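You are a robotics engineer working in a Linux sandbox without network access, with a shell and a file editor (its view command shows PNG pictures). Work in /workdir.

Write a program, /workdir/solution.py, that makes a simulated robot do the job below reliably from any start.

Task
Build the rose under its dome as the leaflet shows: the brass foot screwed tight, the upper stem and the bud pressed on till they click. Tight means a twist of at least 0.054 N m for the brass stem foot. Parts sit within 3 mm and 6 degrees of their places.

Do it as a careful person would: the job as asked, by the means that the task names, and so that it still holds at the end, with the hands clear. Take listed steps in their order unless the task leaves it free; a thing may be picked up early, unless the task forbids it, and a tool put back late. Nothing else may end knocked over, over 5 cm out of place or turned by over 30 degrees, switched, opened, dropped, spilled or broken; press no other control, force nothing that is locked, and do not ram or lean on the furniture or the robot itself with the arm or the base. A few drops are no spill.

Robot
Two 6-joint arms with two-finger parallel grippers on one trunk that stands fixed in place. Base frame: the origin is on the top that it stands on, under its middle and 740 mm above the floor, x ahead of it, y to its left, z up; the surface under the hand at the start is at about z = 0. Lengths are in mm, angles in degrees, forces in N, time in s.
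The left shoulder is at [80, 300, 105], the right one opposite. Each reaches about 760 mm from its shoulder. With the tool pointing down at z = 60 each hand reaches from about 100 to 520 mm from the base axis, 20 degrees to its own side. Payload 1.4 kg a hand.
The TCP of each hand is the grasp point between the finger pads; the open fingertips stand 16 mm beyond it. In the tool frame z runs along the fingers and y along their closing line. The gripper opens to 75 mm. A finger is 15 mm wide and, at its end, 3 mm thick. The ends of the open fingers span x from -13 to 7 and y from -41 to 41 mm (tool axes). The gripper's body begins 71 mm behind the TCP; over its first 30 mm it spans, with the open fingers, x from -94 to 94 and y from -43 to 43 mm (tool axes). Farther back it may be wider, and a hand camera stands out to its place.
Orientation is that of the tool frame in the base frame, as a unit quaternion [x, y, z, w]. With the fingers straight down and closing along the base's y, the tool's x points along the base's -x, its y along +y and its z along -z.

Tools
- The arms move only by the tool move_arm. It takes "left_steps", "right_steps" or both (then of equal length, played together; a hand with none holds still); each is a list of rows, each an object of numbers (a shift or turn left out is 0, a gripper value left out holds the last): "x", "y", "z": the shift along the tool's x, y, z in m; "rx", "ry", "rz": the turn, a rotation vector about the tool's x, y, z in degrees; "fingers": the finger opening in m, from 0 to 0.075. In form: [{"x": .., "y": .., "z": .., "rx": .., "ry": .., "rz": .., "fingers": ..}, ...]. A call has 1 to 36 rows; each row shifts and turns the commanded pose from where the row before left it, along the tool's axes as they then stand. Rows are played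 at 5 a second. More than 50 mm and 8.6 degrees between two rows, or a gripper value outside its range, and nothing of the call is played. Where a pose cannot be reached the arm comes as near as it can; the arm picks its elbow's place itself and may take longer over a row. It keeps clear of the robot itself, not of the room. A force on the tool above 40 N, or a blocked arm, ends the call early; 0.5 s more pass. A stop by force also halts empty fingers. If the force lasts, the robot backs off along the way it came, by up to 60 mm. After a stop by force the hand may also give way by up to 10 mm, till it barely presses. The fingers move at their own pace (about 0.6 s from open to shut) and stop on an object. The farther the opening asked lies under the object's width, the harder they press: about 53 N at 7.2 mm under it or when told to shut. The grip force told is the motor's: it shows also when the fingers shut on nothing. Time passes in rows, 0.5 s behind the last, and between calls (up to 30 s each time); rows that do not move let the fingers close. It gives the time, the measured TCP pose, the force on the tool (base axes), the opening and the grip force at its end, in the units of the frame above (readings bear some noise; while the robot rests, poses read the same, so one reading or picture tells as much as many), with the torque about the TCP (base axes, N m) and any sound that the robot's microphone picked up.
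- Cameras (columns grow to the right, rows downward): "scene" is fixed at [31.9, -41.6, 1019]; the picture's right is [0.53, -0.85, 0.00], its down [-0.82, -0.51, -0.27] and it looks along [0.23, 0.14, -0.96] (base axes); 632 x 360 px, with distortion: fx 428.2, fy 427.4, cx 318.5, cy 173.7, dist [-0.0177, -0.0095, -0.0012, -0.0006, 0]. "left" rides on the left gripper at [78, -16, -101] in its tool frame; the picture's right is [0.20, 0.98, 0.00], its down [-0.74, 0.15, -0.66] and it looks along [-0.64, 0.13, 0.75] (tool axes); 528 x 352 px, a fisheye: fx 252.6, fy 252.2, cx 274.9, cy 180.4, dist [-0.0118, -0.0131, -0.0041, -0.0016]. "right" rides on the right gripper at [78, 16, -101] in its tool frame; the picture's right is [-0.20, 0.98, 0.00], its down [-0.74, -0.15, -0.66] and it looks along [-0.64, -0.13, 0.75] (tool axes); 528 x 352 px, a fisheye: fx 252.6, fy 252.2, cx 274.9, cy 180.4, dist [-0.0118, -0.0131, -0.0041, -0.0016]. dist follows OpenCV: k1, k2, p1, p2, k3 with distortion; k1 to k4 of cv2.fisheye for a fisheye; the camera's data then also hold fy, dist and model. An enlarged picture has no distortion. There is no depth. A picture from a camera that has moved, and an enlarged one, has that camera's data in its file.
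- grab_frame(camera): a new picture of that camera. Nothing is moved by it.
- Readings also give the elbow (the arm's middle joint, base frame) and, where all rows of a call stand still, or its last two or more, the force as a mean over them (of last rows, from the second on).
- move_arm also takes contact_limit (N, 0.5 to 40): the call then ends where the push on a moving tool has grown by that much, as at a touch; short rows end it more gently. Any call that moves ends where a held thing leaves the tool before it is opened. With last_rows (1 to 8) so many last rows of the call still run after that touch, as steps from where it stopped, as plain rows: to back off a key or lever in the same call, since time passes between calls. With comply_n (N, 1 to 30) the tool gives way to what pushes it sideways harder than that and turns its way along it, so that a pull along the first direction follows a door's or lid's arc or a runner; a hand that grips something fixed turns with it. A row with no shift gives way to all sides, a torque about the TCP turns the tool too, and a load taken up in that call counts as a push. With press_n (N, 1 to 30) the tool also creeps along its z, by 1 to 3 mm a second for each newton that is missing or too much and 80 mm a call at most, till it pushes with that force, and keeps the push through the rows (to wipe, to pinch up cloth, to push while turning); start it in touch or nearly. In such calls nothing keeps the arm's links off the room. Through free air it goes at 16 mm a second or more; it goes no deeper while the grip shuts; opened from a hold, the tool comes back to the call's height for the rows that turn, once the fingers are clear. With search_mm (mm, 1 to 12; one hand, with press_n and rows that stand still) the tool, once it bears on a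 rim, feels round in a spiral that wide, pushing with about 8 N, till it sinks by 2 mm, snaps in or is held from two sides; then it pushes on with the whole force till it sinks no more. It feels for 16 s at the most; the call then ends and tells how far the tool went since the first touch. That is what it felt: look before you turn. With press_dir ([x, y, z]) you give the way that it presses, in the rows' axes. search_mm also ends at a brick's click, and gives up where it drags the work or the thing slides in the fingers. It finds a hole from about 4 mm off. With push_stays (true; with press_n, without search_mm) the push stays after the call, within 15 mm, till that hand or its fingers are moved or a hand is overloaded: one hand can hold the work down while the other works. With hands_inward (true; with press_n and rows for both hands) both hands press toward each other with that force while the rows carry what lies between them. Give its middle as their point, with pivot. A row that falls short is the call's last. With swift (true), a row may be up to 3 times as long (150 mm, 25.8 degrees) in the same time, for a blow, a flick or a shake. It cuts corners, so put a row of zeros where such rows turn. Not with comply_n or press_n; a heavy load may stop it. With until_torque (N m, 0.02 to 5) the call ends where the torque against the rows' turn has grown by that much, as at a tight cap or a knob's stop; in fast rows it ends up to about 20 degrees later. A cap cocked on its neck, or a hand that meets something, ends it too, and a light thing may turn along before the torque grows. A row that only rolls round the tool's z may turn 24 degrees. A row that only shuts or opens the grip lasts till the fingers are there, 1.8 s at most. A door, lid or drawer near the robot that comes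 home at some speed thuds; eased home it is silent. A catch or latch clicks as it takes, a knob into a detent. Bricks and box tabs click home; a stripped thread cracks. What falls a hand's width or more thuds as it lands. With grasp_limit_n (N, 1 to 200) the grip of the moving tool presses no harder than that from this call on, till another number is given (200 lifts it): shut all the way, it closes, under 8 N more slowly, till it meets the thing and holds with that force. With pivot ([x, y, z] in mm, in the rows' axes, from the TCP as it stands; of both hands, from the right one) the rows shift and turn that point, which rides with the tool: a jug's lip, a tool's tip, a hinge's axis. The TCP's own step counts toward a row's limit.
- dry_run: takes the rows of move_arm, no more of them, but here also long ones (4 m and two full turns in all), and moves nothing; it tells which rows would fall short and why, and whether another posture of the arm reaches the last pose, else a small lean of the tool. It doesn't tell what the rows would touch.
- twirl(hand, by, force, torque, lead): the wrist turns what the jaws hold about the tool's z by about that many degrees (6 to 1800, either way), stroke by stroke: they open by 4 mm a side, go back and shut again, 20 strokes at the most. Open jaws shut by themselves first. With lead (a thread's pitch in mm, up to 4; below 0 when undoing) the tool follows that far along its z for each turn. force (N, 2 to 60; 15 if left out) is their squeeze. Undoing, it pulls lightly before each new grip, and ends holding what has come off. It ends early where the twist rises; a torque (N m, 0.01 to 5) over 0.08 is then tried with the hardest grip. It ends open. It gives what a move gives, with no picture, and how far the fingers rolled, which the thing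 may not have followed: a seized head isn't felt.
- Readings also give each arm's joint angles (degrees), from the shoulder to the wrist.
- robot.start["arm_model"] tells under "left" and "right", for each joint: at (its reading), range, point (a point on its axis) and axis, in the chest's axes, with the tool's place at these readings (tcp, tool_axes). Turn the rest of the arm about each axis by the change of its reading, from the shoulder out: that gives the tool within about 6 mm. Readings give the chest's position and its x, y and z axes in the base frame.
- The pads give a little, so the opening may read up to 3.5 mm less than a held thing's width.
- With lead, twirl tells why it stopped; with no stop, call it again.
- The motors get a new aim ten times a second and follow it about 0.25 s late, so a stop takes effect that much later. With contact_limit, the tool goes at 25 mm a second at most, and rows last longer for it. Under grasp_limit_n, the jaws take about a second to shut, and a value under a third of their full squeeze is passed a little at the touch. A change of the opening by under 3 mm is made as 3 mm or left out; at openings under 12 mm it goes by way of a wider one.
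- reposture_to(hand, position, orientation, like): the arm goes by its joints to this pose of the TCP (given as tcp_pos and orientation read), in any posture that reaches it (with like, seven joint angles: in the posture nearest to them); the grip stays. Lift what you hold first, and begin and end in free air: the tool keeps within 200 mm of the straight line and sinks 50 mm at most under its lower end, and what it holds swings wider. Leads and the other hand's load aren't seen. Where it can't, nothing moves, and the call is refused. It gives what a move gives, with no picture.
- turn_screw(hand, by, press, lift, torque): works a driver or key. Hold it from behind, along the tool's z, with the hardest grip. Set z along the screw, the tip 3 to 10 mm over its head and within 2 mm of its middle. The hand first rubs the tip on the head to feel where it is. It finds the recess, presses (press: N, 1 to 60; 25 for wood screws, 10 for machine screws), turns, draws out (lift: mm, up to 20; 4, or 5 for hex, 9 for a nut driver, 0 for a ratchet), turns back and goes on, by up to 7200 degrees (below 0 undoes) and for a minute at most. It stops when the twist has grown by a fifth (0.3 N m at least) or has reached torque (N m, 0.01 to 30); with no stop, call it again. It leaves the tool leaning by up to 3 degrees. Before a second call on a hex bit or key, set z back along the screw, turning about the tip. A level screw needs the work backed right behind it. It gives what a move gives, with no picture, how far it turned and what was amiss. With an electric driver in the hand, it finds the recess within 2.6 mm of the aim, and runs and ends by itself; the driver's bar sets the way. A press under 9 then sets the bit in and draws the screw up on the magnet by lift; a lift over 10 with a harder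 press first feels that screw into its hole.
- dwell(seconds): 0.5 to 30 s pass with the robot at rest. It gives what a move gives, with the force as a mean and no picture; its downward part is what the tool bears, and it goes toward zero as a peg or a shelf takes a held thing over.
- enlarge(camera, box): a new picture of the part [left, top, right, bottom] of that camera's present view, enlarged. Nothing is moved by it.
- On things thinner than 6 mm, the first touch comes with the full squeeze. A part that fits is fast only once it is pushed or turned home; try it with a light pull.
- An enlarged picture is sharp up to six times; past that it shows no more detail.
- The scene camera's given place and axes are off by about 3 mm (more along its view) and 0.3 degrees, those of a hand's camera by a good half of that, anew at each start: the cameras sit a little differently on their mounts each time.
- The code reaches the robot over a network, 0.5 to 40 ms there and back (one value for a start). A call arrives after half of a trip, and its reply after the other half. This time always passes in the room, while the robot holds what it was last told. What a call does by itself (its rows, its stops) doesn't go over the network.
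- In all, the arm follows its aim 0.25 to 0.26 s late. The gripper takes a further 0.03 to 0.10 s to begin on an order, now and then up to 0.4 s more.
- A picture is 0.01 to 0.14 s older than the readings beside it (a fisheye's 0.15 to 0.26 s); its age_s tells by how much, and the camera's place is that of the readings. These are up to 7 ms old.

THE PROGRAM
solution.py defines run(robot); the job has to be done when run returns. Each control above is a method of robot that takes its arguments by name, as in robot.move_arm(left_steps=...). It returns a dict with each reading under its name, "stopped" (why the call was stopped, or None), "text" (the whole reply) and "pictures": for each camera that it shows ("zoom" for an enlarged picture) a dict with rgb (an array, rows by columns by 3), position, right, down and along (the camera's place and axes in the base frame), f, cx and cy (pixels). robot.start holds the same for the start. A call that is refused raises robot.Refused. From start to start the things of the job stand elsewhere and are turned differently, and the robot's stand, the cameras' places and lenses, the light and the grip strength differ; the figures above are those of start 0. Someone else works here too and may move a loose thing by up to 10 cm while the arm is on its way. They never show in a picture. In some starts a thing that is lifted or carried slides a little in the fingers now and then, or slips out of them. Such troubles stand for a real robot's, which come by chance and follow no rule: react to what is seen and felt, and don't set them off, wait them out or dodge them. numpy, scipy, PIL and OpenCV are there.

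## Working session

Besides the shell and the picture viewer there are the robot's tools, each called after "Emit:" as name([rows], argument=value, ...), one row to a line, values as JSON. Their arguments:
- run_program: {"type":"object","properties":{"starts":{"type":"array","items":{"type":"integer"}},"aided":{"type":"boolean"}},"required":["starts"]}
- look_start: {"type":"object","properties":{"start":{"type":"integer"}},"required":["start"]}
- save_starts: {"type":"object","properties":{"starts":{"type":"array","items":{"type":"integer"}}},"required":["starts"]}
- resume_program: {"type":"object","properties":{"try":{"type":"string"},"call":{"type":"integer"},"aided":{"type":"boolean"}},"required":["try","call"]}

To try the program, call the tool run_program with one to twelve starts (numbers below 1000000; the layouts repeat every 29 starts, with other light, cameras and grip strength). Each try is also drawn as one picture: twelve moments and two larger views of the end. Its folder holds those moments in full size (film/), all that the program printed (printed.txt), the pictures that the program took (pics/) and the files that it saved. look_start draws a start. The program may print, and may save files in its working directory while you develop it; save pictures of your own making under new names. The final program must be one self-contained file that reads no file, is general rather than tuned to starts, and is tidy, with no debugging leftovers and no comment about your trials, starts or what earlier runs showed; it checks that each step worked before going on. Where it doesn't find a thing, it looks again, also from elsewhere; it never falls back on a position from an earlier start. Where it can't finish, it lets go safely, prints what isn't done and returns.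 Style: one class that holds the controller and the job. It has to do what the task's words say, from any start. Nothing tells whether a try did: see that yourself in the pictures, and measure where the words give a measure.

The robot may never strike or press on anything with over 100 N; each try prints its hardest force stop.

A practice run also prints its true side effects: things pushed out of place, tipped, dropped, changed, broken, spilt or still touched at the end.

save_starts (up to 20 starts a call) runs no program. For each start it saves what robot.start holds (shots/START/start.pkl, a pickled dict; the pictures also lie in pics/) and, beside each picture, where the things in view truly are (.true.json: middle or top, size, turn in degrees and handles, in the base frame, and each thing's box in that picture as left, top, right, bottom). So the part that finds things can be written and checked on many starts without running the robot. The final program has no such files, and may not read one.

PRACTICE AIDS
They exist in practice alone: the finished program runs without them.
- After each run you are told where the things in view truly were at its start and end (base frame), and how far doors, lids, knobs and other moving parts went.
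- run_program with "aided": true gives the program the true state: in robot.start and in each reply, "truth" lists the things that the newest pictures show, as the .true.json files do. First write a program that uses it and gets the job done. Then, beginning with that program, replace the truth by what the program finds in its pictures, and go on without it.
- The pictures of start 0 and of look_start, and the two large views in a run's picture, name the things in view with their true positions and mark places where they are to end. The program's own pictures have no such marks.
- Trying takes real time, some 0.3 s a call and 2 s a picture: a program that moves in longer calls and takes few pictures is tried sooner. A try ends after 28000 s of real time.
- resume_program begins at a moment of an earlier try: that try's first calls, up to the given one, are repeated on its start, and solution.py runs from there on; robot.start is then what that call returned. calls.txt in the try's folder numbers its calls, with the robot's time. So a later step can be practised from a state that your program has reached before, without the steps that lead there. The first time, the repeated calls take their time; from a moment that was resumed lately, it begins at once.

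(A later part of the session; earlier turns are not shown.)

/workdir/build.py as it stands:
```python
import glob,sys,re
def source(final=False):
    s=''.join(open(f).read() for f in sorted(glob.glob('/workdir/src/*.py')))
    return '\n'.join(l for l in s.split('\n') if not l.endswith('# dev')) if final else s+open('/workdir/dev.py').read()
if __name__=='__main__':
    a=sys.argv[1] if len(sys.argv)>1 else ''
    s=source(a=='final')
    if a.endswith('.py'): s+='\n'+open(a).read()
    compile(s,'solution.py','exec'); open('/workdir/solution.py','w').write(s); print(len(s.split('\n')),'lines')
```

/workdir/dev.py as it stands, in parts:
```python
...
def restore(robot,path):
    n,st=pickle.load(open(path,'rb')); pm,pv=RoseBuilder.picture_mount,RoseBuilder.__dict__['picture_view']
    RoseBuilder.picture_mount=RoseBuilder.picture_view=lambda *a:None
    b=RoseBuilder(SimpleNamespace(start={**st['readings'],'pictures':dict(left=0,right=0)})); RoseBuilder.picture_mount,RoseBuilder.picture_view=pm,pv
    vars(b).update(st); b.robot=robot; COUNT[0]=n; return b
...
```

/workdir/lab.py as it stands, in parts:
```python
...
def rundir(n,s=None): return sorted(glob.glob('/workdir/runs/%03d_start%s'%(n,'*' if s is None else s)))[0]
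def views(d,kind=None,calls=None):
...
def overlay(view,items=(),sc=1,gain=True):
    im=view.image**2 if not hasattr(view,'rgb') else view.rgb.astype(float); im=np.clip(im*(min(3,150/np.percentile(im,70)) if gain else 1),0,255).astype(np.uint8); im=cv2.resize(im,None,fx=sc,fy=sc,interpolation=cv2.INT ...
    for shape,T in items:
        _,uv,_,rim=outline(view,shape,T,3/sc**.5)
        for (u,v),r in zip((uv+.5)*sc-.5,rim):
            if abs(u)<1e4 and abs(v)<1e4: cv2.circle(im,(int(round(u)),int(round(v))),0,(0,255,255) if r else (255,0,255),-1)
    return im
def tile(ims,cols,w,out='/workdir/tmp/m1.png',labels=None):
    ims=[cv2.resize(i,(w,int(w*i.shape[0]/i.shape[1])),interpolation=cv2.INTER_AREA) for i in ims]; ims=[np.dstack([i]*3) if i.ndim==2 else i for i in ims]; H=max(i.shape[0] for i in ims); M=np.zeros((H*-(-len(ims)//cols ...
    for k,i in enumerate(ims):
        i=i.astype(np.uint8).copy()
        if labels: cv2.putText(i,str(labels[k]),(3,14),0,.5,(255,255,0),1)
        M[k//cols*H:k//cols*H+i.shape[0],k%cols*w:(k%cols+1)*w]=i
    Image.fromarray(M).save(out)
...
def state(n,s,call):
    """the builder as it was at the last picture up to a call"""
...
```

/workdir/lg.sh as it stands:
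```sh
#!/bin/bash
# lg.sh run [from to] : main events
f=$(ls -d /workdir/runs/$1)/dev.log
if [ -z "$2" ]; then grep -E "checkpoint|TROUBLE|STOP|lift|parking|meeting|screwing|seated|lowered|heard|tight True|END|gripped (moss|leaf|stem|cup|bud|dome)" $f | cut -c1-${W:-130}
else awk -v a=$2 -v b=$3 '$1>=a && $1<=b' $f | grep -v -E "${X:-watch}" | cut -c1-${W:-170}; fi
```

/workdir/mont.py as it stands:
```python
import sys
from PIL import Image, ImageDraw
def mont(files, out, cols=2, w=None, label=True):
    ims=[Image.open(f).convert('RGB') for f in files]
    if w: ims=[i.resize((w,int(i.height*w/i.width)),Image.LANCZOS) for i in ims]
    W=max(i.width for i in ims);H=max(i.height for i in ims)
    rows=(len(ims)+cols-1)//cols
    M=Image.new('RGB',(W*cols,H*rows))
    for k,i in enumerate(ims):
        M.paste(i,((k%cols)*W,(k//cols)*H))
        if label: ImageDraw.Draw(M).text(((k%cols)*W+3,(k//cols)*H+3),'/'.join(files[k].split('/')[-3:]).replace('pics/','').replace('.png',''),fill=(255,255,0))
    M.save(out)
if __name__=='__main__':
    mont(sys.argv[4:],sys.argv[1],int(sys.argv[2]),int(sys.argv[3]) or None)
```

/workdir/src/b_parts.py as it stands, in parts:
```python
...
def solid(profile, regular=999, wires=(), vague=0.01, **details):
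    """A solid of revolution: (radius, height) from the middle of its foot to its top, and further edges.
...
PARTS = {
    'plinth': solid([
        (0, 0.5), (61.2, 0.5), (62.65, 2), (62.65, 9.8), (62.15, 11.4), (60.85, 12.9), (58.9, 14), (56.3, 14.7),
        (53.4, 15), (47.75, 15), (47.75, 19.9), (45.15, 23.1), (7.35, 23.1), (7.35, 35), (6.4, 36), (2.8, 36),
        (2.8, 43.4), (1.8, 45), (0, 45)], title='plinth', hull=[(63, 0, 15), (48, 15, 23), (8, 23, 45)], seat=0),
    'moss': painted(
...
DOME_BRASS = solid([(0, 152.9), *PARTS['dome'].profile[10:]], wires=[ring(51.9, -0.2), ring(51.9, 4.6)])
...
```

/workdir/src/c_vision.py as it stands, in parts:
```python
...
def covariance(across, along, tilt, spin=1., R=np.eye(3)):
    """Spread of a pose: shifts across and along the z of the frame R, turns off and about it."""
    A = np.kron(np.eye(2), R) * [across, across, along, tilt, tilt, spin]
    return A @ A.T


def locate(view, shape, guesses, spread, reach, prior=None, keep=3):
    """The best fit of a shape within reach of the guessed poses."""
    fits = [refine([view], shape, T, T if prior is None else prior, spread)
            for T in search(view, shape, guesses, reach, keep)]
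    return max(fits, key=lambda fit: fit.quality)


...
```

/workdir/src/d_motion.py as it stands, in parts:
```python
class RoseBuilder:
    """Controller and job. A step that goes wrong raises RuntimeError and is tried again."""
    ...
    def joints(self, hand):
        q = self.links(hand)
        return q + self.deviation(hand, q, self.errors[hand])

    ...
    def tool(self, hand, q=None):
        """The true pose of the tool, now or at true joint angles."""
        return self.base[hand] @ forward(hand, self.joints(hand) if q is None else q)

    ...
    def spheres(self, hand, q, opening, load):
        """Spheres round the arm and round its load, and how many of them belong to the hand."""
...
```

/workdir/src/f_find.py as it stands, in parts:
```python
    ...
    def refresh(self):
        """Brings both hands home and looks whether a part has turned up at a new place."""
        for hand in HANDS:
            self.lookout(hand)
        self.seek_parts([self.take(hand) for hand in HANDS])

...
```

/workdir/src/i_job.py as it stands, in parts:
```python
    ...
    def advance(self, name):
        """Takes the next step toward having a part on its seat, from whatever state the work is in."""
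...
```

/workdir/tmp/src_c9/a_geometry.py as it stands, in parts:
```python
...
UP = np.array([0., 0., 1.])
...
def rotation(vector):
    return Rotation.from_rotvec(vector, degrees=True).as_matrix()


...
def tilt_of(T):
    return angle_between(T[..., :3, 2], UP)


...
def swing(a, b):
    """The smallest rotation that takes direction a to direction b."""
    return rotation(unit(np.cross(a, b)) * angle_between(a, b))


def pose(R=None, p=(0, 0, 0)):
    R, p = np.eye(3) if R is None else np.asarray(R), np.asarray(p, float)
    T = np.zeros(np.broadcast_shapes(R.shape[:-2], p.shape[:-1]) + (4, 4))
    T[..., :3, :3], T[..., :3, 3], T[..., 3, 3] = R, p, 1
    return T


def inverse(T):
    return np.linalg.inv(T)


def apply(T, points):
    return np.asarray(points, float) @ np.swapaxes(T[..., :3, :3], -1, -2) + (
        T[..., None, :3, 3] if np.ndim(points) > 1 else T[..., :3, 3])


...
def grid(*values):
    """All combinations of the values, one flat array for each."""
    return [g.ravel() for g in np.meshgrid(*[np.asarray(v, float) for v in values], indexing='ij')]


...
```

```bash
cd /workdir; awk '$1>=540 && $1<=600' runs/049_start70/dev.log | grep -v watch | cut -c1-330
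```

```text
541  1199 load leaf left q 0.38 like 0.96 shown 0.41 [303.01 -35.37 107.26] tilt 0.43 shift [-0.1   0.06  0.18] turn 0.19
542  1199 base 0.66 0.57 [0.2  0.96 0.23]
542  1199 offset leaf [-0.35 -0.92 26.39] 0.43
550  1216 load leaf left q 0.38 like 0.96 shown 0.41 [303.31 -34.45 105.67] tilt 0.26 shift [-0.1   0.03  0.08] turn 0.13
551  1216 base 0.66 0.57 [-0.3  -0.07  0.11]
551  1216 offset leaf [ 0.22  0.1  24.72] 0.26
552  1219   down 0 [ 0.24  0.24 24.36] ft [-0.1, -0.7, 0.3]
553  1222   down 1 [ 0.6   0.37 22.49] ft [-2.9, 4.3, -1.6]
554  1224   down 0 [-0.13 -0.15 22.47] ft [-0.3, -0.2, 2.1]
555  1227   down 1 [ 0.05 -0.06 22.21] ft [-1.6, 0.6, 0.2]
557  1232   down 2 [ 0.47  0.31 16.26] ft [-3.6, 4.1, -1.6]
558  1235   down 0 [ 1.61 -0.18 11.85] ft [2.8, -2.8, 0.4]
559  1237   down 0 [-0.08 -0.21  7.52] ft [3.8, -4.5, 0.8]
560  1240   down 0 [-0.12 -0.22  3.06] ft [4.5, -3.6, 1.0]
560  1240 lowered leaf 3.06
565  1248 base 0.54 1.00 [ 0.68 -0.67 -0.31]
566  1248 measure leaf left q 0.41 like 0.94 shown 0.70 [302.94 -35.38  80.82] tilt 0.81 shift [-0.64 -0.22 -3.18] turn 0.76
566  1248 seated leaf [-0.64 -0.22  0.23] 0.76
566  1248 checkpoint stem 566
573  1262 lift stem left tilt -85 score 4.43 direct True
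583  1283 STOP left None [ 81.81  45.97  54.78  64.99  87.69 -87.71] aim [ 82.56  47.59  53.68  64.18  87.19 -88.82]
584  1284 TROUBLE the left arm was stopped: out of reach
587  1292 lift stem left tilt -85 score 4.43 direct True
590  1295 STOP left None [ 82.19  45.76  53.81  66.94  87.81 -88.02] aim [ 82.56  47.59  54.87  64.18  87.69 -88.76]
591  1296 TROUBLE the left arm was stopped: out of reach
593  1301 lift stem left tilt -85 score 4.43 direct True
596  1304 STOP left None [ 81.8   46.07  53.    67.5   87.92 -88.29] aim [ 82.56  47.59  54.87  64.18  88.47 -87.69]
597  1305 TROUBLE the left arm was stopped: out of reach
599  1311 lift stem left tilt -85 score 4.43 direct True
```

```bash
cd /workdir; awk '$1>=1020 && $1<=1080' runs/049_start59/dev.log | cut -c1-230; ls runs/049_start59/v10[4-7]*.jpg
```

```text
1021  2199   down 0 [-0.24  1.01 12.74] ft [3.9, -6.1, 3.2]
1022  2202   down 0 [ 0.32  1.   10.17] ft [3.1, -4.2, 1.8]
1023  2204   down 0 [-0.7  -0.26  6.64] ft [4.3, -4.7, 3.0]
1024  2207   down 0 [-0.48  1.43  2.78] ft [4.1, -6.8, 3.9]
1025  2209   down 0 [-0.62  1.16  2.44] ft [5.2, -6.5, 4.6]
1026  2212   down 1 [-0.67  1.34 -0.89] ft [-2.7, 4.2, -1.5]
1026  2212 lowered bud -0.89
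1028  2215   press 8 [-0.3, -0.7, 7.2] 0
1029  2216   press 12 [-1.1, 1.1, 9.8] 0
1030  2218   press 16 [0.6, -0.4, 15.7] 0
1031  2220   press 20 [-4.0, 4.2, 13.5] 1
1036  2231 checkpoint dome 1036
 1037  2231 watch right plinth 0.50 0.61 [ 2.35  0.97 -0.75]
 1037  2231 watch right dome 0.52 1.00 [1.81 2.57 2.26]
1044  2247 lift dome right tilt 53 score 29.00 direct True
 1048  2256 watch left plinth 0.63 0.74 [-1.39  1.39  0.34]
 1048  2256 watch left dome 0.57 0.58 [0.81 2.09 0.13]
 1050  2259 watch left plinth 0.64 0.74 [-1.43  1.3   0.19]
 1050  2259 watch left dome 0.59 0.58 [0.67 1.96 0.05]
1052  2262 measure dome right NONE [ 402.99 -206.04   10.07]
1052  2262 TROUBLE the dome is not where it was
1054  2262 dome 0.37 dome left q 0.20 like 0.00 shown 1.00 [264.02 149.72   8.19] tilt 0.81 shift [ 0.02 27.72 -0.81] turn 0.81
1055  2262 dome 0.18 dome left q 0.54 like 0.00 shown 0.92 [ 401.54 -199.94   12.53] tilt 0.29 shift [ 11.54 -31.94   3.53] turn 0.29
1055  2262 lift dome right tilt 53 score 28.95 direct True
 1057  2264 watch left plinth 0.64 0.74 [-0.93  1.63  0.52]
 1057  2264 watch left dome 0.60 0.58 [-0.12 -0.51 -0.2 ]
 1059  2267 watch left plinth 0.64 0.73 [-0.91  1.73  0.47]
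 1059  2267 watch left dome 0.59 0.58 [-0.47 -0.33 -0.12]
1061  2270 measure dome right NONE [ 401.54 -199.94   12.53]
1061  2270 TROUBLE the dome is not where it was
1063  2270 dome 0.38 dome left q 0.21 like 0.00 shown 1.00 [264.14 149.43   7.87] tilt 0.75 shift [ 0.14 27.43 -1.13] turn 0.75
1064  2270 dome 0.19 dome left q 0.54 like 0.00 shown 0.91 [ 401.38 -199.8    12.59] tilt 0.42 shift [ 11.38 -27.8    3.59] turn 0.42
1064  2270 lift dome right tilt 53 score 28.95 direct True
 1066  2272 watch left plinth 0.65 0.73 [-0.76  1.53  0.35]
 1066  2272 watch left dome 0.59 0.58 [-0.09 -0.54 -0.3 ]
1068  2274 measure dome right NONE [ 401.38 -199.8    12.59]
1068  2274 TROUBLE the dome is not where it was
1070  2274 dome 0.38 dome left q 0.21 like 0.00 shown 1.00 [263.86 148.83   7.98] tilt 1.05 shift [-0.14 26.83 -1.02] turn 1.05
1071  2274 dome 0.16 dome left q 0.53 like 0.00 shown 0.92 [ 401.44 -200.25   12.25] tilt 0.42 shift [ 11.44 -30.25   3.25] turn 0.42
1071  2274 lift dome right tilt 53 score 28.92 direct True
 1073  2276 watch left plinth 0.64 0.73 [-0.99  1.56  0.2 ]
 1073  2276 watch left dome 0.58 0.58 [-0.08 -0.42 -0.43]
1075  2279 measure dome right NONE [ 401.44 -200.25   12.25]
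1075  2279 TROUBLE the dome is not where it was
1077  2279 dome 0.39 dome left q 0.19 like 0.00 shown 1.00 [262.41 132.55   8.84] tilt 0.63 shift [-1.59 10.55 -0.16] turn 0.63
1078  2279 dome 0.17 dome left q 0.54 like 0.00 shown 0.92 [ 401.27 -200.21   12.11] tilt 0.40 shift [ 11.27 -30.21   3.11] turn 0.40
1078  2279 lift dome right tilt 53 score 28.94 direct True
 1080  2281 watch left plinth 0.64 0.73 [-1.06  1.6   0.32]
 1080  2281 watch left dome 0.59 0.58 [ 0.2  -0.96 -0.4 ]
runs/049_start59/v1052_174_measure-dome.jpg
runs/049_start59/v1054_175_dome-dome.jpg
runs/049_start59/v1055_176_dome-dome.jpg
runs/049_start59/v1061_177_measure-dome.jpg
runs/049_start59/v1063_178_dome-dome.jpg
runs/049_start59/v1064_179_dome-dome.jpg
runs/049_start59/v1068_180_measure-dome.jpg
runs/049_start59/v1070_181_dome-dome.jpg
runs/049_start59/v1071_182_dome-dome.jpg
runs/049_start59/v1075_183_measure-dome.jpg
runs/049_start59/v1077_184_dome-dome.jpg
runs/049_start59/v1078_185_dome-dome.jpg
```

```bash
cd /workdir; d=runs/049_start59; e=runs/049_start65; python mont.py tmp/m1.png 3 440 $d/v1052_174* $d/v1061_177* $d/v1068_180* $(ls $e/v0167*inspect* | head -2) $(ls $e/v0133*inspect* | head -1); grep -E "^583 |^590 " runs/049_start70/calls.txt | cut -c1-700; sed -n 583,585p runs/049_start70/calls.txt | cut -c1-400;  sed -n 1,386p src/c_vision.py | sed -n 195,386p
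```

```text
583 1283.3 s move_arm
590 1295.2 s move_arm
583 1283.3 s move_arm
584 1284.0 s reposture_to
585 1286.8 s move_arm
            weight = total / (total + 0.15) * np.minimum(total, 1) / (1.5 * max(width, 1)) ** 2
            H = J.T @ (J * weight[:, None]) + firmness
            x = np.linalg.solve(H, J.T @ (weight * (match * offsets).sum(1) / (total + 1e-9)) + pull)
        R = rotation(x[3:6]) @ T[:3, :3]
        T = pose(R, middle + x[:3] - R @ centre)
    return SimpleNamespace(pose=T, quality=match.max(1).mean(), shown=seen.mean())


def covariance(across, along, tilt, spin=1., R=np.eye(3)):
    """Spread of a pose: shifts across and along the z of the frame R, turns off and about it."""
    A = np.kron(np.eye(2), R) * [across, across, along, tilt, tilt, spin]
    return A @ A.T


def locate(view, shape, guesses, spread, reach, prior=None, keep=3):
    """The best fit of a shape within reach of the guessed poses."""
    fits = [refine([view], shape, T, T if prior is None else prior, spread)
            for T in search(view, shape, guesses, reach, keep)]
    return max(fits, key=lambda fit: fit.quality)


def colours(image, free=1.):
    """How surely each pixel is green, red and brass."""
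    level = np.log(image ** 2 + 6)
    a, b = level[..., 1] - level[..., 0], level[..., 1] - level[..., 2]

    def above(value, softness):
        return np.clip(0.5 + value / softness, 0, 1)

    return np.array([above(a + 0.02, 0.1) * above(a + b - 0.48, 0.3), above(-a - 0.75, 0.3) * above(0.35 - b, 0.2),
                     above(-a - 0.06, 0.1) * above(b + 0.6 * a - 0.48, 0.2)]) * (free > 0.99)


def silhouette(view, shape, T):
    """The colours that a part at pose T would show, in a picture a quarter the size."""
    drawn, points = np.zeros(view.free[2::4, 2::4].shape, np.uint8), apply(T, shape.patches)
    pixels = np.clip(4 * project(view, points) - 8, -99999, 99999).astype(np.int32)
    for k in np.argsort(-norm(points.mean(1) - view.pose[:3, 3])):
        cv2.fillConvexPoly(drawn, cv2.convexHull(pixels[k]), shape.paints[k], shift=4)
    return drawn


def read_colours(view, known):
    """Notes the picture's colours, a quarter the size; -1 where it is masked or shows one of the known parts."""
    sure = colours(view.image[2::4, 2::4])
    view.paints = np.where(view.free[2::4, 2::4] > 0.99, (sure.argmax(0) + 1) * (sure.max(0) > 0.5), -1)
    for name, T in known.items():
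        if name in LOOSE:
            drawn = cv2.dilate(silhouette(view, PARTS[name], T), np.ones((7, 7)))
            view.paints[(drawn > 0) & (drawn == view.paints)] = -1


def likeness(views, shape, T, level=0.):
    """How well a part's silhouette matches the colours in and round it, and the shift that would centre it.

    The greater level is, the less that shift goes up or down."""
    scores, A, b = [], np.diag([0.02, 0.02, 0.02 + level]), np.zeros(3)
    for view in views:
        ray = apply(T, [0, 0, shape.middle]) - view.pose[:3, 3]
        scale = max(ray @ view.pose[:3, 2], 20) / view.f * 4
        drawn = silhouette(view, shape, T)
        near = cv2.dilate(drawn, np.ones((1 + 2 * int(8 / scale),) * 2)) > 0
        mine, seen = drawn * (view.paints >= 0), view.paints * (near & (view.paints > 0))
        counts = np.bincount((4 * mine + seen).ravel(), minlength=16).reshape(4, 4)
        same, either = np.diag(counts)[1:], (counts.sum(0) + counts.sum(1) - np.diag(counts))[1:]
        scores.append((same / (either + 12)) @ either ** 0.7 / ((either ** 0.7).sum() + 1e-9))
        if mine.any() and seen.any():
            shift = view.pose[:3, 1::-1] @ (np.argwhere(seen).mean(0) - np.argwhere(mine).mean(0)) * scale
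            across = np.eye(3) - np.outer(unit(ray), unit(ray))
            A, b = A + across, b + across @ shift
    return np.mean(scores), np.linalg.solve(A, b)


def hovering(shape, T, floor):
    """How far a part's lowest point is above the floor, which gives its height for any points."""
    points = apply(T, shape.patches.reshape(-1, 3))
    return (points[:, 2] - floor(points)).min()


def centred(views, shape, T, floor=None):
    """Draws a silhouette onto the colours near it, along the floor if that is given; gives likeness and pose."""
    for _ in range(6 if floor else 3):
        shift = likeness(views, shape, T, 50 if floor else 0)[1]
        T = shifted(T, shift)
        drop = hovering(shape, T, floor) if floor else 0
        T = shifted(T, -drop * UP)
        if norm(shift) + abs(drop) < 0.3:
            break
    return likeness(views, shape, T)[0], T


def nestled(views, shape, T, reach=1.):
    """Shifts and turns a silhouette step by step as long as its likeness grows."""
    best, centre = likeness(views, shape, T)[0], pose(None, [0, 0, shape.middle])
    for size in reach * np.array([1, 1, 0.5, 0.5, 0.25, 0.25]):
        for step in np.r_[np.eye(6), -np.eye(6)] * [3, 3, 3, 12, 12, 12] * size:
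            moved = shifted(T @ centre @ pose(rotation(step[3:])) @ inverse(centre), step[:3])
            score = likeness(views, shape, moved)[0]
            if score > best + 0.002:
                best, T = score, moved
    return best, T


def judged(views, name, fit):
    """A fit with its likeness and a score of both edges and colours."""
    fit.name, fit.likeness = name, likeness(views, PARTS[name], fit.pose)[0]
    fit.score = fit.likeness + 0.7 * fit.quality
    return fit


def fit_part(view, name, T, prior, spread, reach):
    """The best fit of a part near the pose T, or None if the picture doesn't show it there."""
    shape = PARTS[name]
    if name == 'dome':
        centre, leans = pose(None, shape.middle * UP), np.transpose(grid(*[(0, -2.5, 2.5, -5, 5)] * 2, [0]))
        fit = locate(view, DOME_BRASS, T @ centre @ pose(rotation(leans)) @ inverse(centre), spread, reach + 6, prior, 4)
        return fit if fit.quality > 0.4 else None
    guesses = search(view, shape, [T], reach, 2) + [centred([view], shape, T)[1]]
    fits = [judged([view], name, refine([view], shape, guess, prior, spread)) for guess in guesses]
    if max(fit.quality for fit in fits) < 0.45:
        guess = nestled([view], shape, guesses[-1], 0.6)[1]
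        fits.append(judged([view], name, refine([view], shape, guess, guess, spread)))
    fit = max(fits, key=lambda fit: fit.score)
    return fit if fit.quality > 0.5 or (fit.score > 0.73 and fit.quality > 0.22) else None


def identify(views, names, place, floor):
    """The fit of whichever of these parts lies at a place, in whatever pose, and its lead over any other pose."""
    rough = [(*centred(views, PARTS[name], T, floor), name) for name in names for T in rest_poses(name, place)]
    rough.sort(key=lambda item: -item[0])
    level = [item for item in rough[3:] if item[2] == rough[0][2] and tilt_of(item[1]) < 1]
    fits = []
    for _, T, name in rough[:3] + level[:1]:
        shape = PARTS[name]
        guesses = [T, T, nestled(views, shape, T)[1], *search(views[0], shape, [T], 5, 1)]
        for guess, slack in zip(guesses, (1, 3, 3, 3)):
            spread, widths = covariance(3, slack, 1.3 * slack, 5), (3 * slack, 2 * slack, 3, 2, 1.5, 1.2)
            fit = judged(views, name, refine(views, shape, guess, guess, spread, widths))
            fit.score += 0.04 * (tilt_of(fit.pose) < 8) - 0.012 * np.clip(abs(hovering(shape, fit.pose, floor)), 2, 9)
            fits.append(fit)
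    best = max(fits, key=lambda fit: fit.score)
    rivals = [fit.score for fit in fits if angle_between(fit.pose[:3, 2], best.pose[:3, 2]) > 25]
    return best, best.score - max(rivals, default=0)


def map_points(height):
    x, y = np.meshgrid(np.arange(*AREA[0], CELL), np.arange(*AREA[1], CELL))
    return np.dstack([x, y, np.full(x.shape, height)])


def top_view(view, height):
    """The picture as a map of the level plane at that height (rows along y, columns along x), and its free part."""
    pixels = project(view, map_points(height))
    return sample(view.image, pixels), cv2.erode(sample(view.free, pixels), np.ones((3, 3)))


def fused(views, height, paint):
    """The mean of the maps that paint makes of the pictures' top views; near and steep views count most."""
    total, seen = 0, 0.01
    for view in views:
        image, free = top_view(view, height)
        ray = view.pose[:3, 3] - map_points(height)
        weight = (free > 0.99) * (300 * np.maximum(ray[..., 2], 0) / norm(ray) ** 2) ** 2
        total, seen = total + paint(image, free) * weight, seen + weight
    return (total / seen).astype(np.float32)


def map_peaks(score, count, gap):
    """Places (x, y) and heights of the highest peaks of a map, at least gap apart."""
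    score, places = score.astype(np.float32), []
    for _ in range(count):
        v, u = np.unravel_index(score.argmax(), score.shape)
        places.append((np.array([AREA[0][0] + CELL * u, AREA[1][0] + CELL * v]), score[v, u]))
        cv2.circle(score, (int(u), int(v)), int(gap / CELL), -1e9, -1)
    return places


def outline_votes(maps, corners):
    """Mean edge strength under a flat polygon, for each cell of the map as its origin."""
    points, tangents = strung(corners, 7)[:2]
    steps = np.round(points[:, :2] / CELL).astype(int)
    pad, (rows, columns) = abs(steps).max(), maps.shape[1:]
    padded = np.pad(maps, ((0, 0), (pad, pad), (pad, pad)))
    return sum(padded[round(a / 22.5) % 8, v:v + rows, u:u + columns]
               for (u, v), a in zip(steps + pad, heading_of(tangents) + 90)) / len(steps)


def best_placing(maps, corners, yaws, allowed=1):
    """The level pose at which a polygon lies best on the edges of a map, and how well."""
    found = [(*map_peaks(outline_votes(maps, corners @ turn(2, yaw).T) * allowed, 1, 0)[0], yaw) for yaw in yaws]
    place, strength, yaw = max(found, key=lambda item: item[1])
    return pose(turn(2, yaw), [*place, 0]), strength
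```

View /workdir/tmp/m1.png

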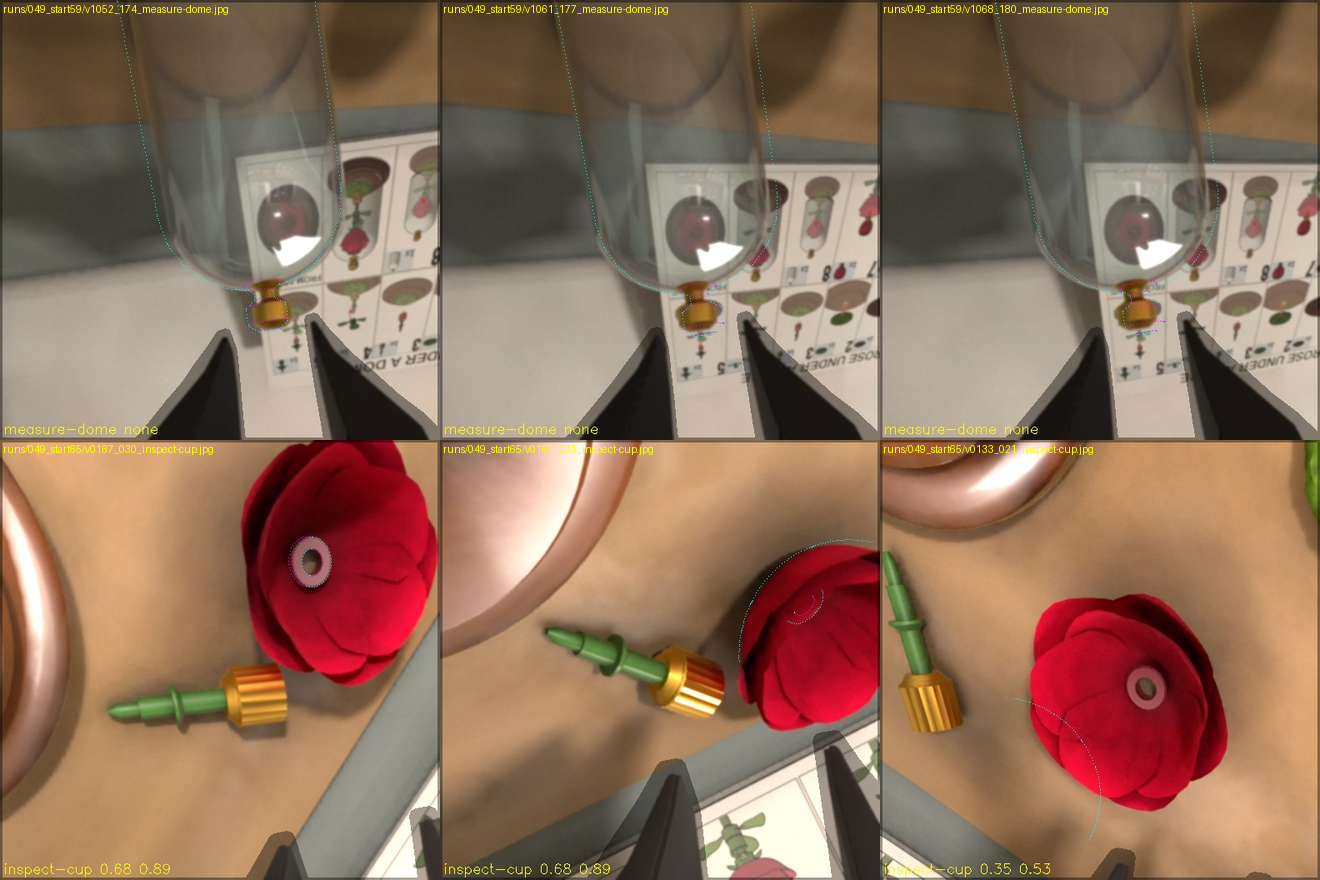

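```bash
cd /workdir; sed -n 1,196p src/c_vision.py
```

```text
def contour(profile, eye, step):
    """Edges of a solid of revolution that show from the eye: points, tangents, normals, is-silhouette."""
    profile = np.asarray(profile, float)
    d = np.diff(profile, axis=0)
    normal = unit(np.c_[d[:, 1], -d[:, 0]])
    distance, heading, rows = np.hypot(eye[0], eye[1]) + 1e-9, np.arctan2(eye[1], eye[0]), []
    for i, ((r, h), (nr, nz)) in enumerate(zip(profile, normal)):
        grazing = (r - nz * (eye[2] - h) / nr) / distance if abs(nr) > 1e-6 else 2
        if abs(grazing) < 1:
            n = max(1, round(norm(d[i]) / step))
            side = profile[i] + np.outer((np.arange(n) + 0.5) / n, d[i])
            for a in (np.arccos(grazing), -np.arccos(grazing)):
                rows.append(np.c_[side, np.tile([a, -nz, nr, 0, nr, nz, 1], (n, 1))])
        if i and r > 0:
            n = max(8, int(2 * np.pi * r / step))
            a = (np.arange(n) + 0.5) * 2 * np.pi / n
            before, after = [m[0] * (distance * np.cos(a) - r) + m[1] * (eye[2] - h) > 0 for m in normal[i - 1:i + 1]]
            rim = (before != after) & (d[i - 1, 0] * d[i, 1] > d[i - 1, 1] * d[i, 0])
            crease = before & after & (normal[i - 1] @ normal[i] < 0.9)
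            mean = unit(normal[i - 1] + normal[i])
            rows.append(np.c_[np.tile([r, h], (n, 1)), a, np.tile([0, 0, 1, *mean], (n, 1)), rim][rim | crease])
    r, h, a, tr, tz, ta, nr, nz, rim = np.concatenate(rows).T
    c, s = np.cos(a + heading), np.sin(a + heading)
    points = np.c_[r * c, r * s, h]
    seen = ~hidden(profile, points, eye)
    tangents, normals = np.c_[tr * c - ta * s, tr * s + ta * c, tz], np.c_[nr * c, nr * s, nz]
    return points[seen], tangents[seen], normals[seen], rim[seen] > 0


def strung(corners, step):
    """Edges along a polygon, in the same form."""
    corners = np.asarray(corners, float)
    ends = np.r_[0, np.cumsum(norm(np.diff(corners, axis=0)))]
    count = 1 + int(ends[-1] / step)
    at = (np.arange(count) + 0.5) * ends[-1] / count
    k = np.searchsorted(ends, at) - 1
    tangents = unit(corners[k + 1] - corners[k])
    return corners[k] + (at - ends[k])[:, None] * tangents, tangents, np.cross(tangents, UP), np.ones(count, bool)


def hidden(profile, points, eye):
    """Which points the solid of revolution hides from the eye."""
    profile = np.asarray(profile, float)
    span = max(np.ptp(profile[:, 1]), 2 * profile[:, 0].max())
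    along = points[:, None] + unit(eye - points)[:, None] * (span * np.linspace(0.08, 1, 40) ** 2)[:, None]
    r, h = np.hypot(along[..., 0], along[..., 1]), along[..., 2]
    inside = np.zeros(r.shape, bool)
    for (r0, h0), (r1, h1) in zip(profile, profile[1:]):
        if h0 != h1:
            t = (h - h0) / (h1 - h0)
            inside ^= (t >= 0) & (t < 1) & (r < r0 + t * (r1 - r0) - 0.05 * np.sign(h1 - h0))
    return inside.any(1)


def project(view, points):
    """Pixels of points of the base frame, in a pinhole or a fisheye picture."""
    X = (points - view.pose[:3, 3]) @ view.pose[:3, :3]
    if view.dist is None:
        scale = 1 / np.maximum(X[..., 2], 1)
    else:
        r = np.hypot(X[..., 0], X[..., 1]) + 1e-9
        a = np.arctan2(r, X[..., 2])
        scale = a * np.polyval([*view.dist[::-1], 1], np.minimum(a, 1.4) ** 2) / r
    return view.centre + view.f * X[..., :2] * scale[..., None]


def sample(image, pixels, outside=0):
    pixels = np.clip(pixels, -9999, 9999).astype(np.float32)
    return cv2.remap(image, pixels[..., 0], pixels[..., 1], cv2.INTER_LINEAR, borderValue=outside)


def visible(view, pixels):
    return sample(view.free, pixels[None])[0] > 0.99 if len(pixels) else np.zeros(0, bool)


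def cover(view, points, rim=2):
    """Marks what the hull of the points hides in the picture."""
    ahead = (points - view.pose[:3, 3]) @ view.pose[:3, 2] > 5
    if ahead.sum() > 2:
        hull = cv2.convexHull(np.clip(project(view, points[ahead]), -9999, 9999).astype(np.int32))
        cv2.fillConvexPoly(view.free, hull, 0)
        cv2.polylines(view.free, [hull], True, 0, 2 * rim + 1)


def mask_fingers(view, tool, opening, within=np.inf):
    for finger in apply(tool, finger_points(opening)):
        for k in range(len(finger) - 1):
            if norm(finger[k] - view.pose[:3, 3]).min() < within:
                cover(view, finger[k:k + 2].reshape(-1, 3), 2 + int(view.f / 120))


def mask_part(view, name, T):
    for radius, bottom, top in PARTS[name].hull:
        cover(view, apply(T, np.r_[ring(radius + 1, bottom, 16), ring(radius + 1, top, 16)]))


def outline(view, shape, T, spacing):
    """The edges of a shape at pose T: points, their pixels, outward directions there, is-silhouette."""
    eye = apply(inverse(T), view.pose[:3, 3])
    step = spacing * norm(eye - [0, 0, shape.middle]) / view.f
    edges = [strung(corners, step) for corners in shape.wires]
    if shape.profile is not None:
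        round_edges = contour(shape.profile, eye, step)
        edges.append([a[round_edges[0][:, 2] <= shape.regular] for a in round_edges])
    points, tangents, normals, rim = map(np.concatenate, zip(*edges))
    points, tangents, normals = apply(T, points), tangents @ T[:3, :3].T, normals @ T[:3, :3].T
    pixels = project(view, points)
    across = unit(project(view, points + 0.05 * tangents) - pixels)[:, ::-1] * [1, -1]
    across *= np.where(((project(view, points + 0.05 * normals) - pixels) * across).sum(1) < 0, -1, 1)[:, None]
    return points, pixels, across, rim


def edge_maps(image, free, blur=1.5):
    """How clearly each pixel lies on an edge, for eight directions."""
    gx, gy = cv2.Sobel(image, cv2.CV_32F, 1, 0) / 8, cv2.Sobel(image, cv2.CV_32F, 0, 1) / 8
    xx, xy, yy = [(a * b).sum(2) for a, b in ((gx, gx), (gx, gy), (gy, gy))]
    maps = []
    for a in np.arange(8) * np.pi / 8:
        c, s = np.cos(a), np.sin(a)
        share = (c * c * xx + 2 * c * s * xy + s * s * yy) / (xx + yy + 0.01)
        maps.append(cv2.GaussianBlur((share ** 4).astype(np.float32), (0, 0), blur))
    maps = np.array(maps)
    return (maps - maps.mean()) * (free > 0.99)


def edge_votes(maps, pixels, across, reach):
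    """Mean edge strength under an outline for every second shift within reach."""
    direction = np.round(np.arctan2(across[:, 1], across[:, 0]) * 8 / np.pi).astype(int) % 8
    votes = np.zeros((reach + 1, reach + 1), np.float32)
    for (u, v), k in zip(np.round(pixels).astype(int) - reach, direction):
        i, j = max(0, (1 - v) // 2), max(0, (1 - u) // 2)
        if i <= reach and j <= reach:
            patch = maps[k, v + 2 * i:v + 2 * reach + 1:2, u + 2 * j:u + 2 * reach + 1:2]
            votes[i:i + patch.shape[0], j:j + patch.shape[1]] += patch
    return votes / max(len(pixels), 1)


def search(view, shape, guesses, reach, keep):
    """Shifts each guessed pose across the picture; gives the poses that lie best on edges."""
    if view.edges is None:
        view.edges = edge_maps(view.image, view.free)
    found = []
    for T in guesses:
        depth = (apply(T, [0, 0, shape.middle]) - view.pose[:3, 3]) @ view.pose[:3, 2]
        span = int(np.clip(reach * view.f / depth, 2, 160))
        _, pixels, across, _ = outline(view, shape, T, 5)
        votes = edge_votes(view.edges, pixels, across, span)
        v, u = np.nonzero(votes == cv2.dilate(votes, np.ones((5, 5))))
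        for k in np.argsort(-votes[v, u])[:keep]:
            by = np.array([2 * u[k] - span, 2 * v[k] - span]) * depth / view.f
            found.append((votes[v[k], u[k]], shifted(T, view.pose[:3, :2] @ by)))
    return [T for _, T in sorted(found, key=lambda item: -item[0])[:keep]]


def edges_near(image, pixels, across, reach):
    """Offsets and strengths of the edges met on a short line across each outline point."""
    steps = np.arange(-reach - 1, reach + 1.01, 0.5)
    lines = pixels[:, None] + steps[:, None] * across[:, None]
    aside = (across[:, ::-1] * [-1, 1])[:, None]
    values = sum(sample(image, lines + k * aside) for k in (-1.5, 0, 1.5)) / 3
    slope = norm(values[:, 2:] - values[:, :-2])
    a, b, c = slope[:, :-2], slope[:, 1:-1], slope[:, 2:]
    offsets = steps[2:-2] + np.clip(0.25 * (a - c) / np.minimum(a - 2 * b + c, -1e-9), -0.5, 0.5)
    return offsets, np.where((b >= a) & (b > c), b * b / (b * b + 0.25 ** 2), 0)


def refine(views, shape, T, prior, spread, widths=(5, 3, 2, 1.2, 0.8, 0.8)):
    """Pulls the outline onto the edges of the pictures, held by a prior pose and its covariance.

    Gives the pose, the share of the outline that found an edge, and the share that is in view."""
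    centre, firmness = np.array([0, 0, shape.middle]), np.eye(7) / shape.vague ** 2
    firmness[:6, :6] = inverse(spread)
    for width in widths:
        middle, parts = apply(T, centre), []
        for view in views:
            points, pixels, across, _ = outline(view, shape, T, 3)
            seen = visible(view, pixels)
            if seen.sum() >= 12:
                points, pixels, across = points[seen], pixels[seen], across[seen]
                slope = np.stack([((project(view, points + 0.01 * e) - pixels) * across).sum(1) / 0.01
                                  for e in np.eye(3)], 1)
                arms = points - middle
                parts.append((np.c_[slope, np.radians(np.cross(arms, slope)), (arms * slope).sum(1) / 100],
                              *edges_near(view.image, pixels, across, int(2.5 * width + 2))))
        if not parts:
            return SimpleNamespace(pose=T, quality=0, shown=0)
        J, offsets, strengths = map(np.concatenate, zip(*parts))
        pull = firmness @ np.r_[apply(prior, centre) - middle, rotvec(prior[:3, :3] @ T[:3, :3].T), 0]
        x = np.zeros(7)
        for _ in range(5):
            match = strengths * np.exp(-0.5 * ((offsets - (J @ x)[:, None]) / width) ** 2)
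            total = match.sum(1)
            weight = total / (total + 0.15) * np.minimum(total, 1) / (1.5 * max(width, 1)) ** 2
            H = J.T @ (J * weight[:, None]) + firmness
```

```bash
cd /workdir; cat > tmp/d1.py <<'E'
exec(open('/workdir/lab.py').read())
vs=views(rundir(49,59),'zoom',[1052,1061,1068]); ims=[]
for v in vs:
    T=v.things['dome']; shape=PARTS['dome']; prior=pose(swing(T[:3,2],UP)@T[:3,:3],[*T[:2,3],9]); spread=covariance(10,1.2,.6,4)
    centre, leans = pose(None, shape.middle * UP), np.transpose(grid(*[(0, -2.5, 2.5, -5, 5)] * 2, [0]))
    fit = locate(v, DOME_BRASS, T @ centre @ pose(rotation(leans)) @ inverse(centre), spread, 16, prior, 4)
    K=solid(DOME_BRASS.profile); f2=locate(v,K,[T],spread,16,prior,4); f3=locate(v,shape,[T],spread,16,prior,4)
    for f in fit,f2,f3: print(v.call,round(f.quality,2),round(f.shown,2),f.pose[:3,3],apply(f.pose,171*UP),tilt_of(f.pose))
    ims+= [overlay(v,[(DOME_BRASS,fit.pose)]),overlay(v,[(K,f2.pose)])]
tile(ims[:2],2,640)
E
python tmp/d1.py; ./lg.sh 049_start59 490 600 | grep -v -E "down|base" | head -50; ./lg.sh 049_start59 725 745
```

```text
1052 0.36 0.67 [ 406.49 -202.32    9.07] [ 408.56 -202.56  180.06] 0.6984421948901725
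1052 0.59 1.0 [ 412.09 -201.97    8.01] [ 412.91 -201.85  179.01] 0.27740761276047576
1052 0.43 0.61 [ 405.29 -202.      9.85] [ 405.61 -202.89  180.85] 0.3176381468772242
1061 0.4 0.69 [ 407.42 -201.91    9.2 ] [ 409.4  -201.73  180.19] 0.6650995063591995
1061 0.63 1.0 [ 409.45 -201.15    9.  ] [ 410.34 -201.46  179.99] 0.31805465967150154
1061 0.47 0.62 [ 405.36 -201.88    9.22] [ 408.89 -201.67  180.19] 1.1861995308573636
1068 0.4 0.69 [ 407.18 -202.49    9.13] [ 409.04 -202.1   180.12] 0.6366718304009441
1068 0.63 1.0 [ 409.2  -201.7     9.02] [ 409.82 -201.96  180.02] 0.22362103126351993
1068 0.46 0.62 [ 405.66 -202.6     9.21] [ 408.48 -202.15  180.19] 0.957064939917432
491  1087 measure foot right q 0.62 like 0.78 shown 1.00 [308.94 -60.55  42.89] tilt 0.28 shift [ 0.16  0.96 -1.35] turn 0.60
491  1087 stroke 9 height -1.35 tight True 0.10
492  1091 checkpoint leaf 492
501  1105 lift leaf left tilt 12 score 19.33 direct True
505  1117 measure leaf left NONE [281.14 231.64   9.  ]
505  1117 TROUBLE the leaf trio is not where it was
506  1117 blob [304. 172.] 0.51
508  1121 lead leaf 0.38 1
510  1126 lead leaf 0.40 2
510  1126 inspect leaf left q 0.66 like 0.93 shown 1.00 [303.21 166.    22.86] tilt 179.84 shift [-0.79 -6.    1.86] turn 179.84
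510  1126 inspect leaf left q 0.66 like 0.93 shown 1.00 [303.21 166.    22.86] tilt 179.84 shift [-0.79 -6.    1.86] turn 179.84
510  1126 lift leaf right tilt -145 score 29.02 direct True
521  1155 measure leaf right q 0.30 like 0.91 shown 0.78 [304.19 165.72  22.24] tilt 179.64 shift [ 0.98 -0.27 -0.62] turn 0.44
523  1158 measure leaf right q 0.34 like 0.88 shown 0.64 [303.73 165.18  22.  ] tilt 179.72 shift [-0.46 -0.54 -0.24] turn 0.54
533  1181 gripped leaf right 13.60 miss [1.31 2.67 0.81]
535  1185 load leaf right q 0.30 like 0.90 shown 0.48 [305.95 167.71  66.46] tilt 178.94 shift [ 0.37  1.32 -0.12] turn 0.65
535  1185 meeting leaf [ 275.66 -186.58  100.49] tilt 12.00 apart 4.79 n 9 [5.14]
556  1224 load leaf right q 0.28 like 0.82 shown 0.47 [ 276.24 -175.     99.85] tilt 77.40 shift [ 0.39 -1.51  2.6 ] turn 1.20
566  1252 measure leaf left q 0.55 like 0.94 shown 0.74 [ 272.23 -172.41   95.77] tilt 77.41 shift [-4.    2.59 -4.08] turn 0.12
568  1256 measure leaf left q 0.54 like 0.95 shown 0.60 [ 273.13 -172.09   95.88] tilt 77.41 shift [0.9  0.32 0.11] turn 0.11
570  1259 measure leaf left q 0.56 like 0.87 shown 0.51 [ 272.24 -172.69   96.17] tilt 77.65 shift [-0.9  -0.6   0.29] turn 0.24
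576  1273 gripped leaf left 0.00 miss [2.35 0.93 2.24]
577  1274 TROUBLE the fingers missed the leaf trio
589  1312 meeting leaf [256.44 146.81  87.82] tilt 24.00 apart 4.85 n 0 [-263.39]
589  1312 meeting leaf [ 314.18 -161.48  192.67] tilt 24.00 apart 4.85 n 3 [0.72]
596  1327 load leaf right q 0.31 like 0.92 shown 0.44 [ 315.71 -151.17  188.47] tilt 96.23 shift [-0.07 -0.06 -0.6 ] turn 3.06
725  1591 measure stem right q 0.60 like 0.88 shown 1.00 [ 190.55 -267.24    6.58] tilt 85.66 shift [-0.2  -0.04  0.76] turn 0.11
735  1614 STOP right stopped in row 6 (right hand): the force on the tool passed its limit at 40 N (the readings are from after the stop); the commanded pose is now the m
736  1615 TROUBLE the right arm was stopped: stopped in row 6 (right hand): the force on the tool passed its limit at 40 N (the readings are from after the stop); the com
737  1618 lift stem right tilt 270 score 13.48 direct False
```

View /workdir/tmp/m1.png

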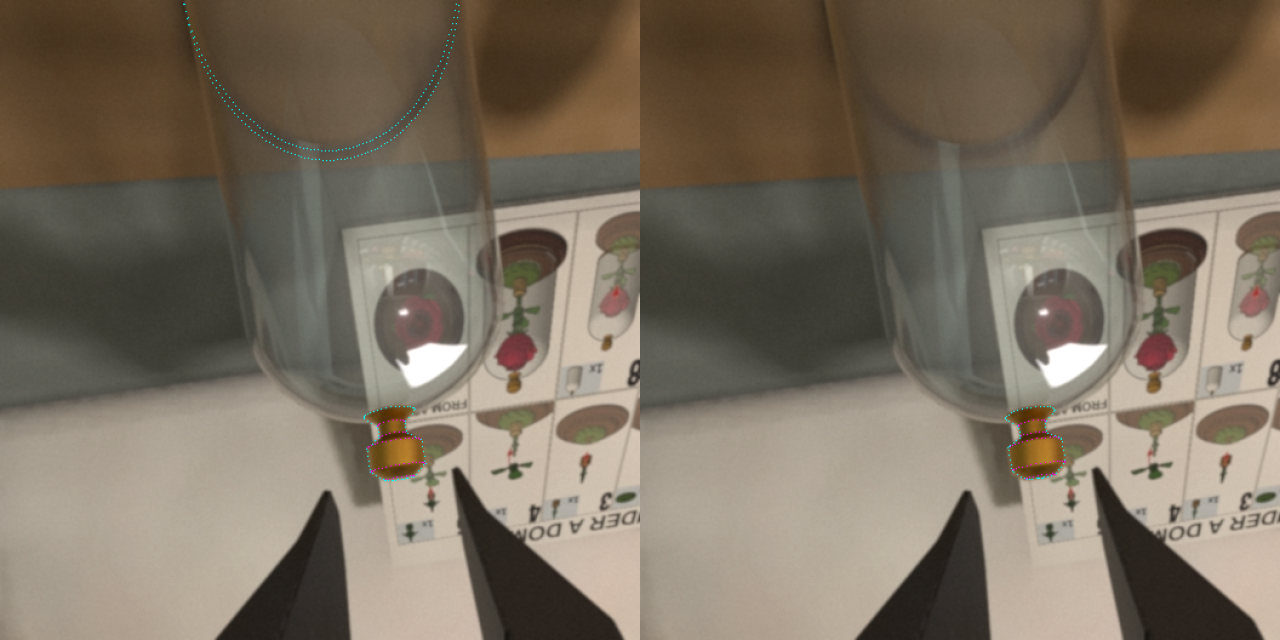

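```bash
cd /workdir; W=260 ./lg.sh 049_start59 705 760; cat x21.py; cat > tmp/s1.py <<'E'
exec(open('/workdir/lab.py').read())
vs=views(rundir(49,59),'zoom',[723,725,724,722]); b=state(49,59,725)
v=vs[-1]; T=b.things['stem']; print(apply(inverse(b.board),apply(T,[[0,0,0],[0,0,44]])))
tile([overlay(v,[(PARTS['stem'],v.things['stem'])]) for v in vs],2,500)
E
python tmp/s1.py; tail -n 3 runs/049_start70/printed.txt | cut -c1-300; ls runs/049_start70 | grep -v -E "^v" 
```

```text
706  1561 base 0.40 0.99 [-0.02  0.85 -0.8 ]
707  1561 measure leaf right q 0.45 like 0.93 shown 0.70 [308.68 -61.29  81.45] tilt 0.29 shift [-0.91 -0.77 -2.51] turn 0.30
707  1561 seated leaf [-0.91 -0.77  1.49] 0.30
707  1561 checkpoint stem 707
714  1572 lift stem right tilt -115 score 4.01 direct True
723  1588 measure stem right q 0.59 like 0.86 shown 1.00 [ 190.75 -267.2     5.82] tilt 85.75 shift [ 0.48  1.63 -4.3 ] turn 1.40
725  1591 measure stem right q 0.60 like 0.88 shown 1.00 [ 190.55 -267.24    6.58] tilt 85.66 shift [-0.2  -0.04  0.76] turn 0.11
735  1614 STOP right stopped in row 6 (right hand): the force on the tool passed its limit at 40 N (the readings are from after the stop); the commanded pose is now the measured one [ -2.33  13.86 127.35  69.34  80.52  15.41] aim [ -2.4   15.4  128.44  65.59  
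736  1615 TROUBLE the right arm was stopped: stopped in row 6 (right hand): the force on the tool passed its limit at 40 N (the readings are from after the stop); the commanded pose is now the measured one
737  1618 lift stem right tilt 270 score 13.48 direct False
749  1634 measure stem right q 0.52 like 0.86 shown 1.00 [ 191.03 -268.35    5.18] tilt 86.32 shift [ 0.48 -1.11 -1.4 ] turn 0.75
751  1638 measure stem right q 0.51 like 0.85 shown 1.00 [ 192.03 -267.84    5.34] tilt 86.18 shift [1.   0.51 0.16] turn 0.22
757  1651 gripped stem right 15.70 miss [-0.36  0.21 -0.26]
759  1655 load stem right q 0.56 like 0.94 shown 0.60 [ 191.28 -267.87   47.52] tilt 86.00 shift [-0.04  0.47 -0.08] turn 0.24
759  1655 parking stem [ 248.19 -256.25   16.21] 97.67
def run(robot):
    b=restore(robot,'/workdir/runs/045_start30/cp_dome.pk'); COUNT[0]=1049
    b.readings.update({k:v for k,v in robot.start.items() if k!='pictures'}); b.read={h:b.joint_readings(h) for h in HANDS}
    for h in HANDS: b.anchor(h)
    b.things['dome']=b.seat('dome')
    try: b.check_seat('left','dome')
    except RuntimeError as e: b.note('TROUBLE',e,level=0)
    b.things.pop('dome',None)
    b.persist(lambda: b.advance('dome'), lambda: b.is_done('dome')); b.finish(); b.note('END',b.built,level=0)
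[[-138.41 -210.73    5.82]
 [-181.06 -200.45    9.08]]
640  1374 TROUBLE the left arm was stopped: out of reach
Stopped, because the left arm was stopped: out of reach. Not done: upper stem, petal cup, bud, dome.
649  1394 END ['moss', 'foot', 'leaf']
calls.txt
cp_foot.pk
cp_leaf.pk
cp_moss.pk
cp_stem.pk
dev.log
film
film.png
pics
printed.txt
solution.py
```

View /workdir/tmp/m1.png

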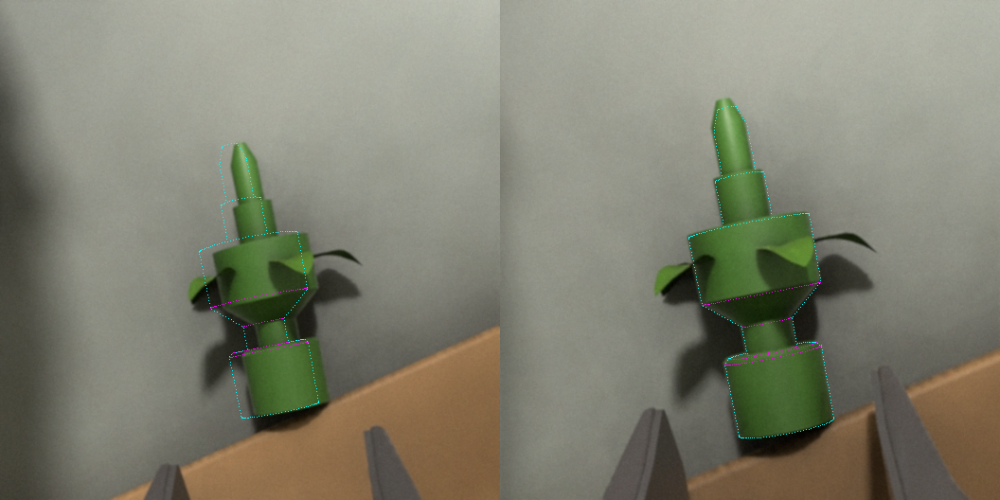

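```bash
cd /workdir; cat > x23.py <<'E'
def run(robot):
    b=restore(robot,'/workdir/runs/049_start70/cp_stem.pk')
    old=RoseBuilder.call
    def call(self,tool,**k):
        r=old(self,tool,**k)
        if 'out of reach' in r['text']: print(r['text'][:900])
        return r
    RoseBuilder.call=call
    b.refresh()
    try: b.advance('stem')
    except RuntimeError as e: print(e)
    q=b.joints('left'); c,r,n=b.spheres('left',q[None],32,None); print(np.c_[c[0],r][n:].round(), b.tool('left')[:3,3], b.read)
E
python build.py x23.py
```

```text
2231 lines
```

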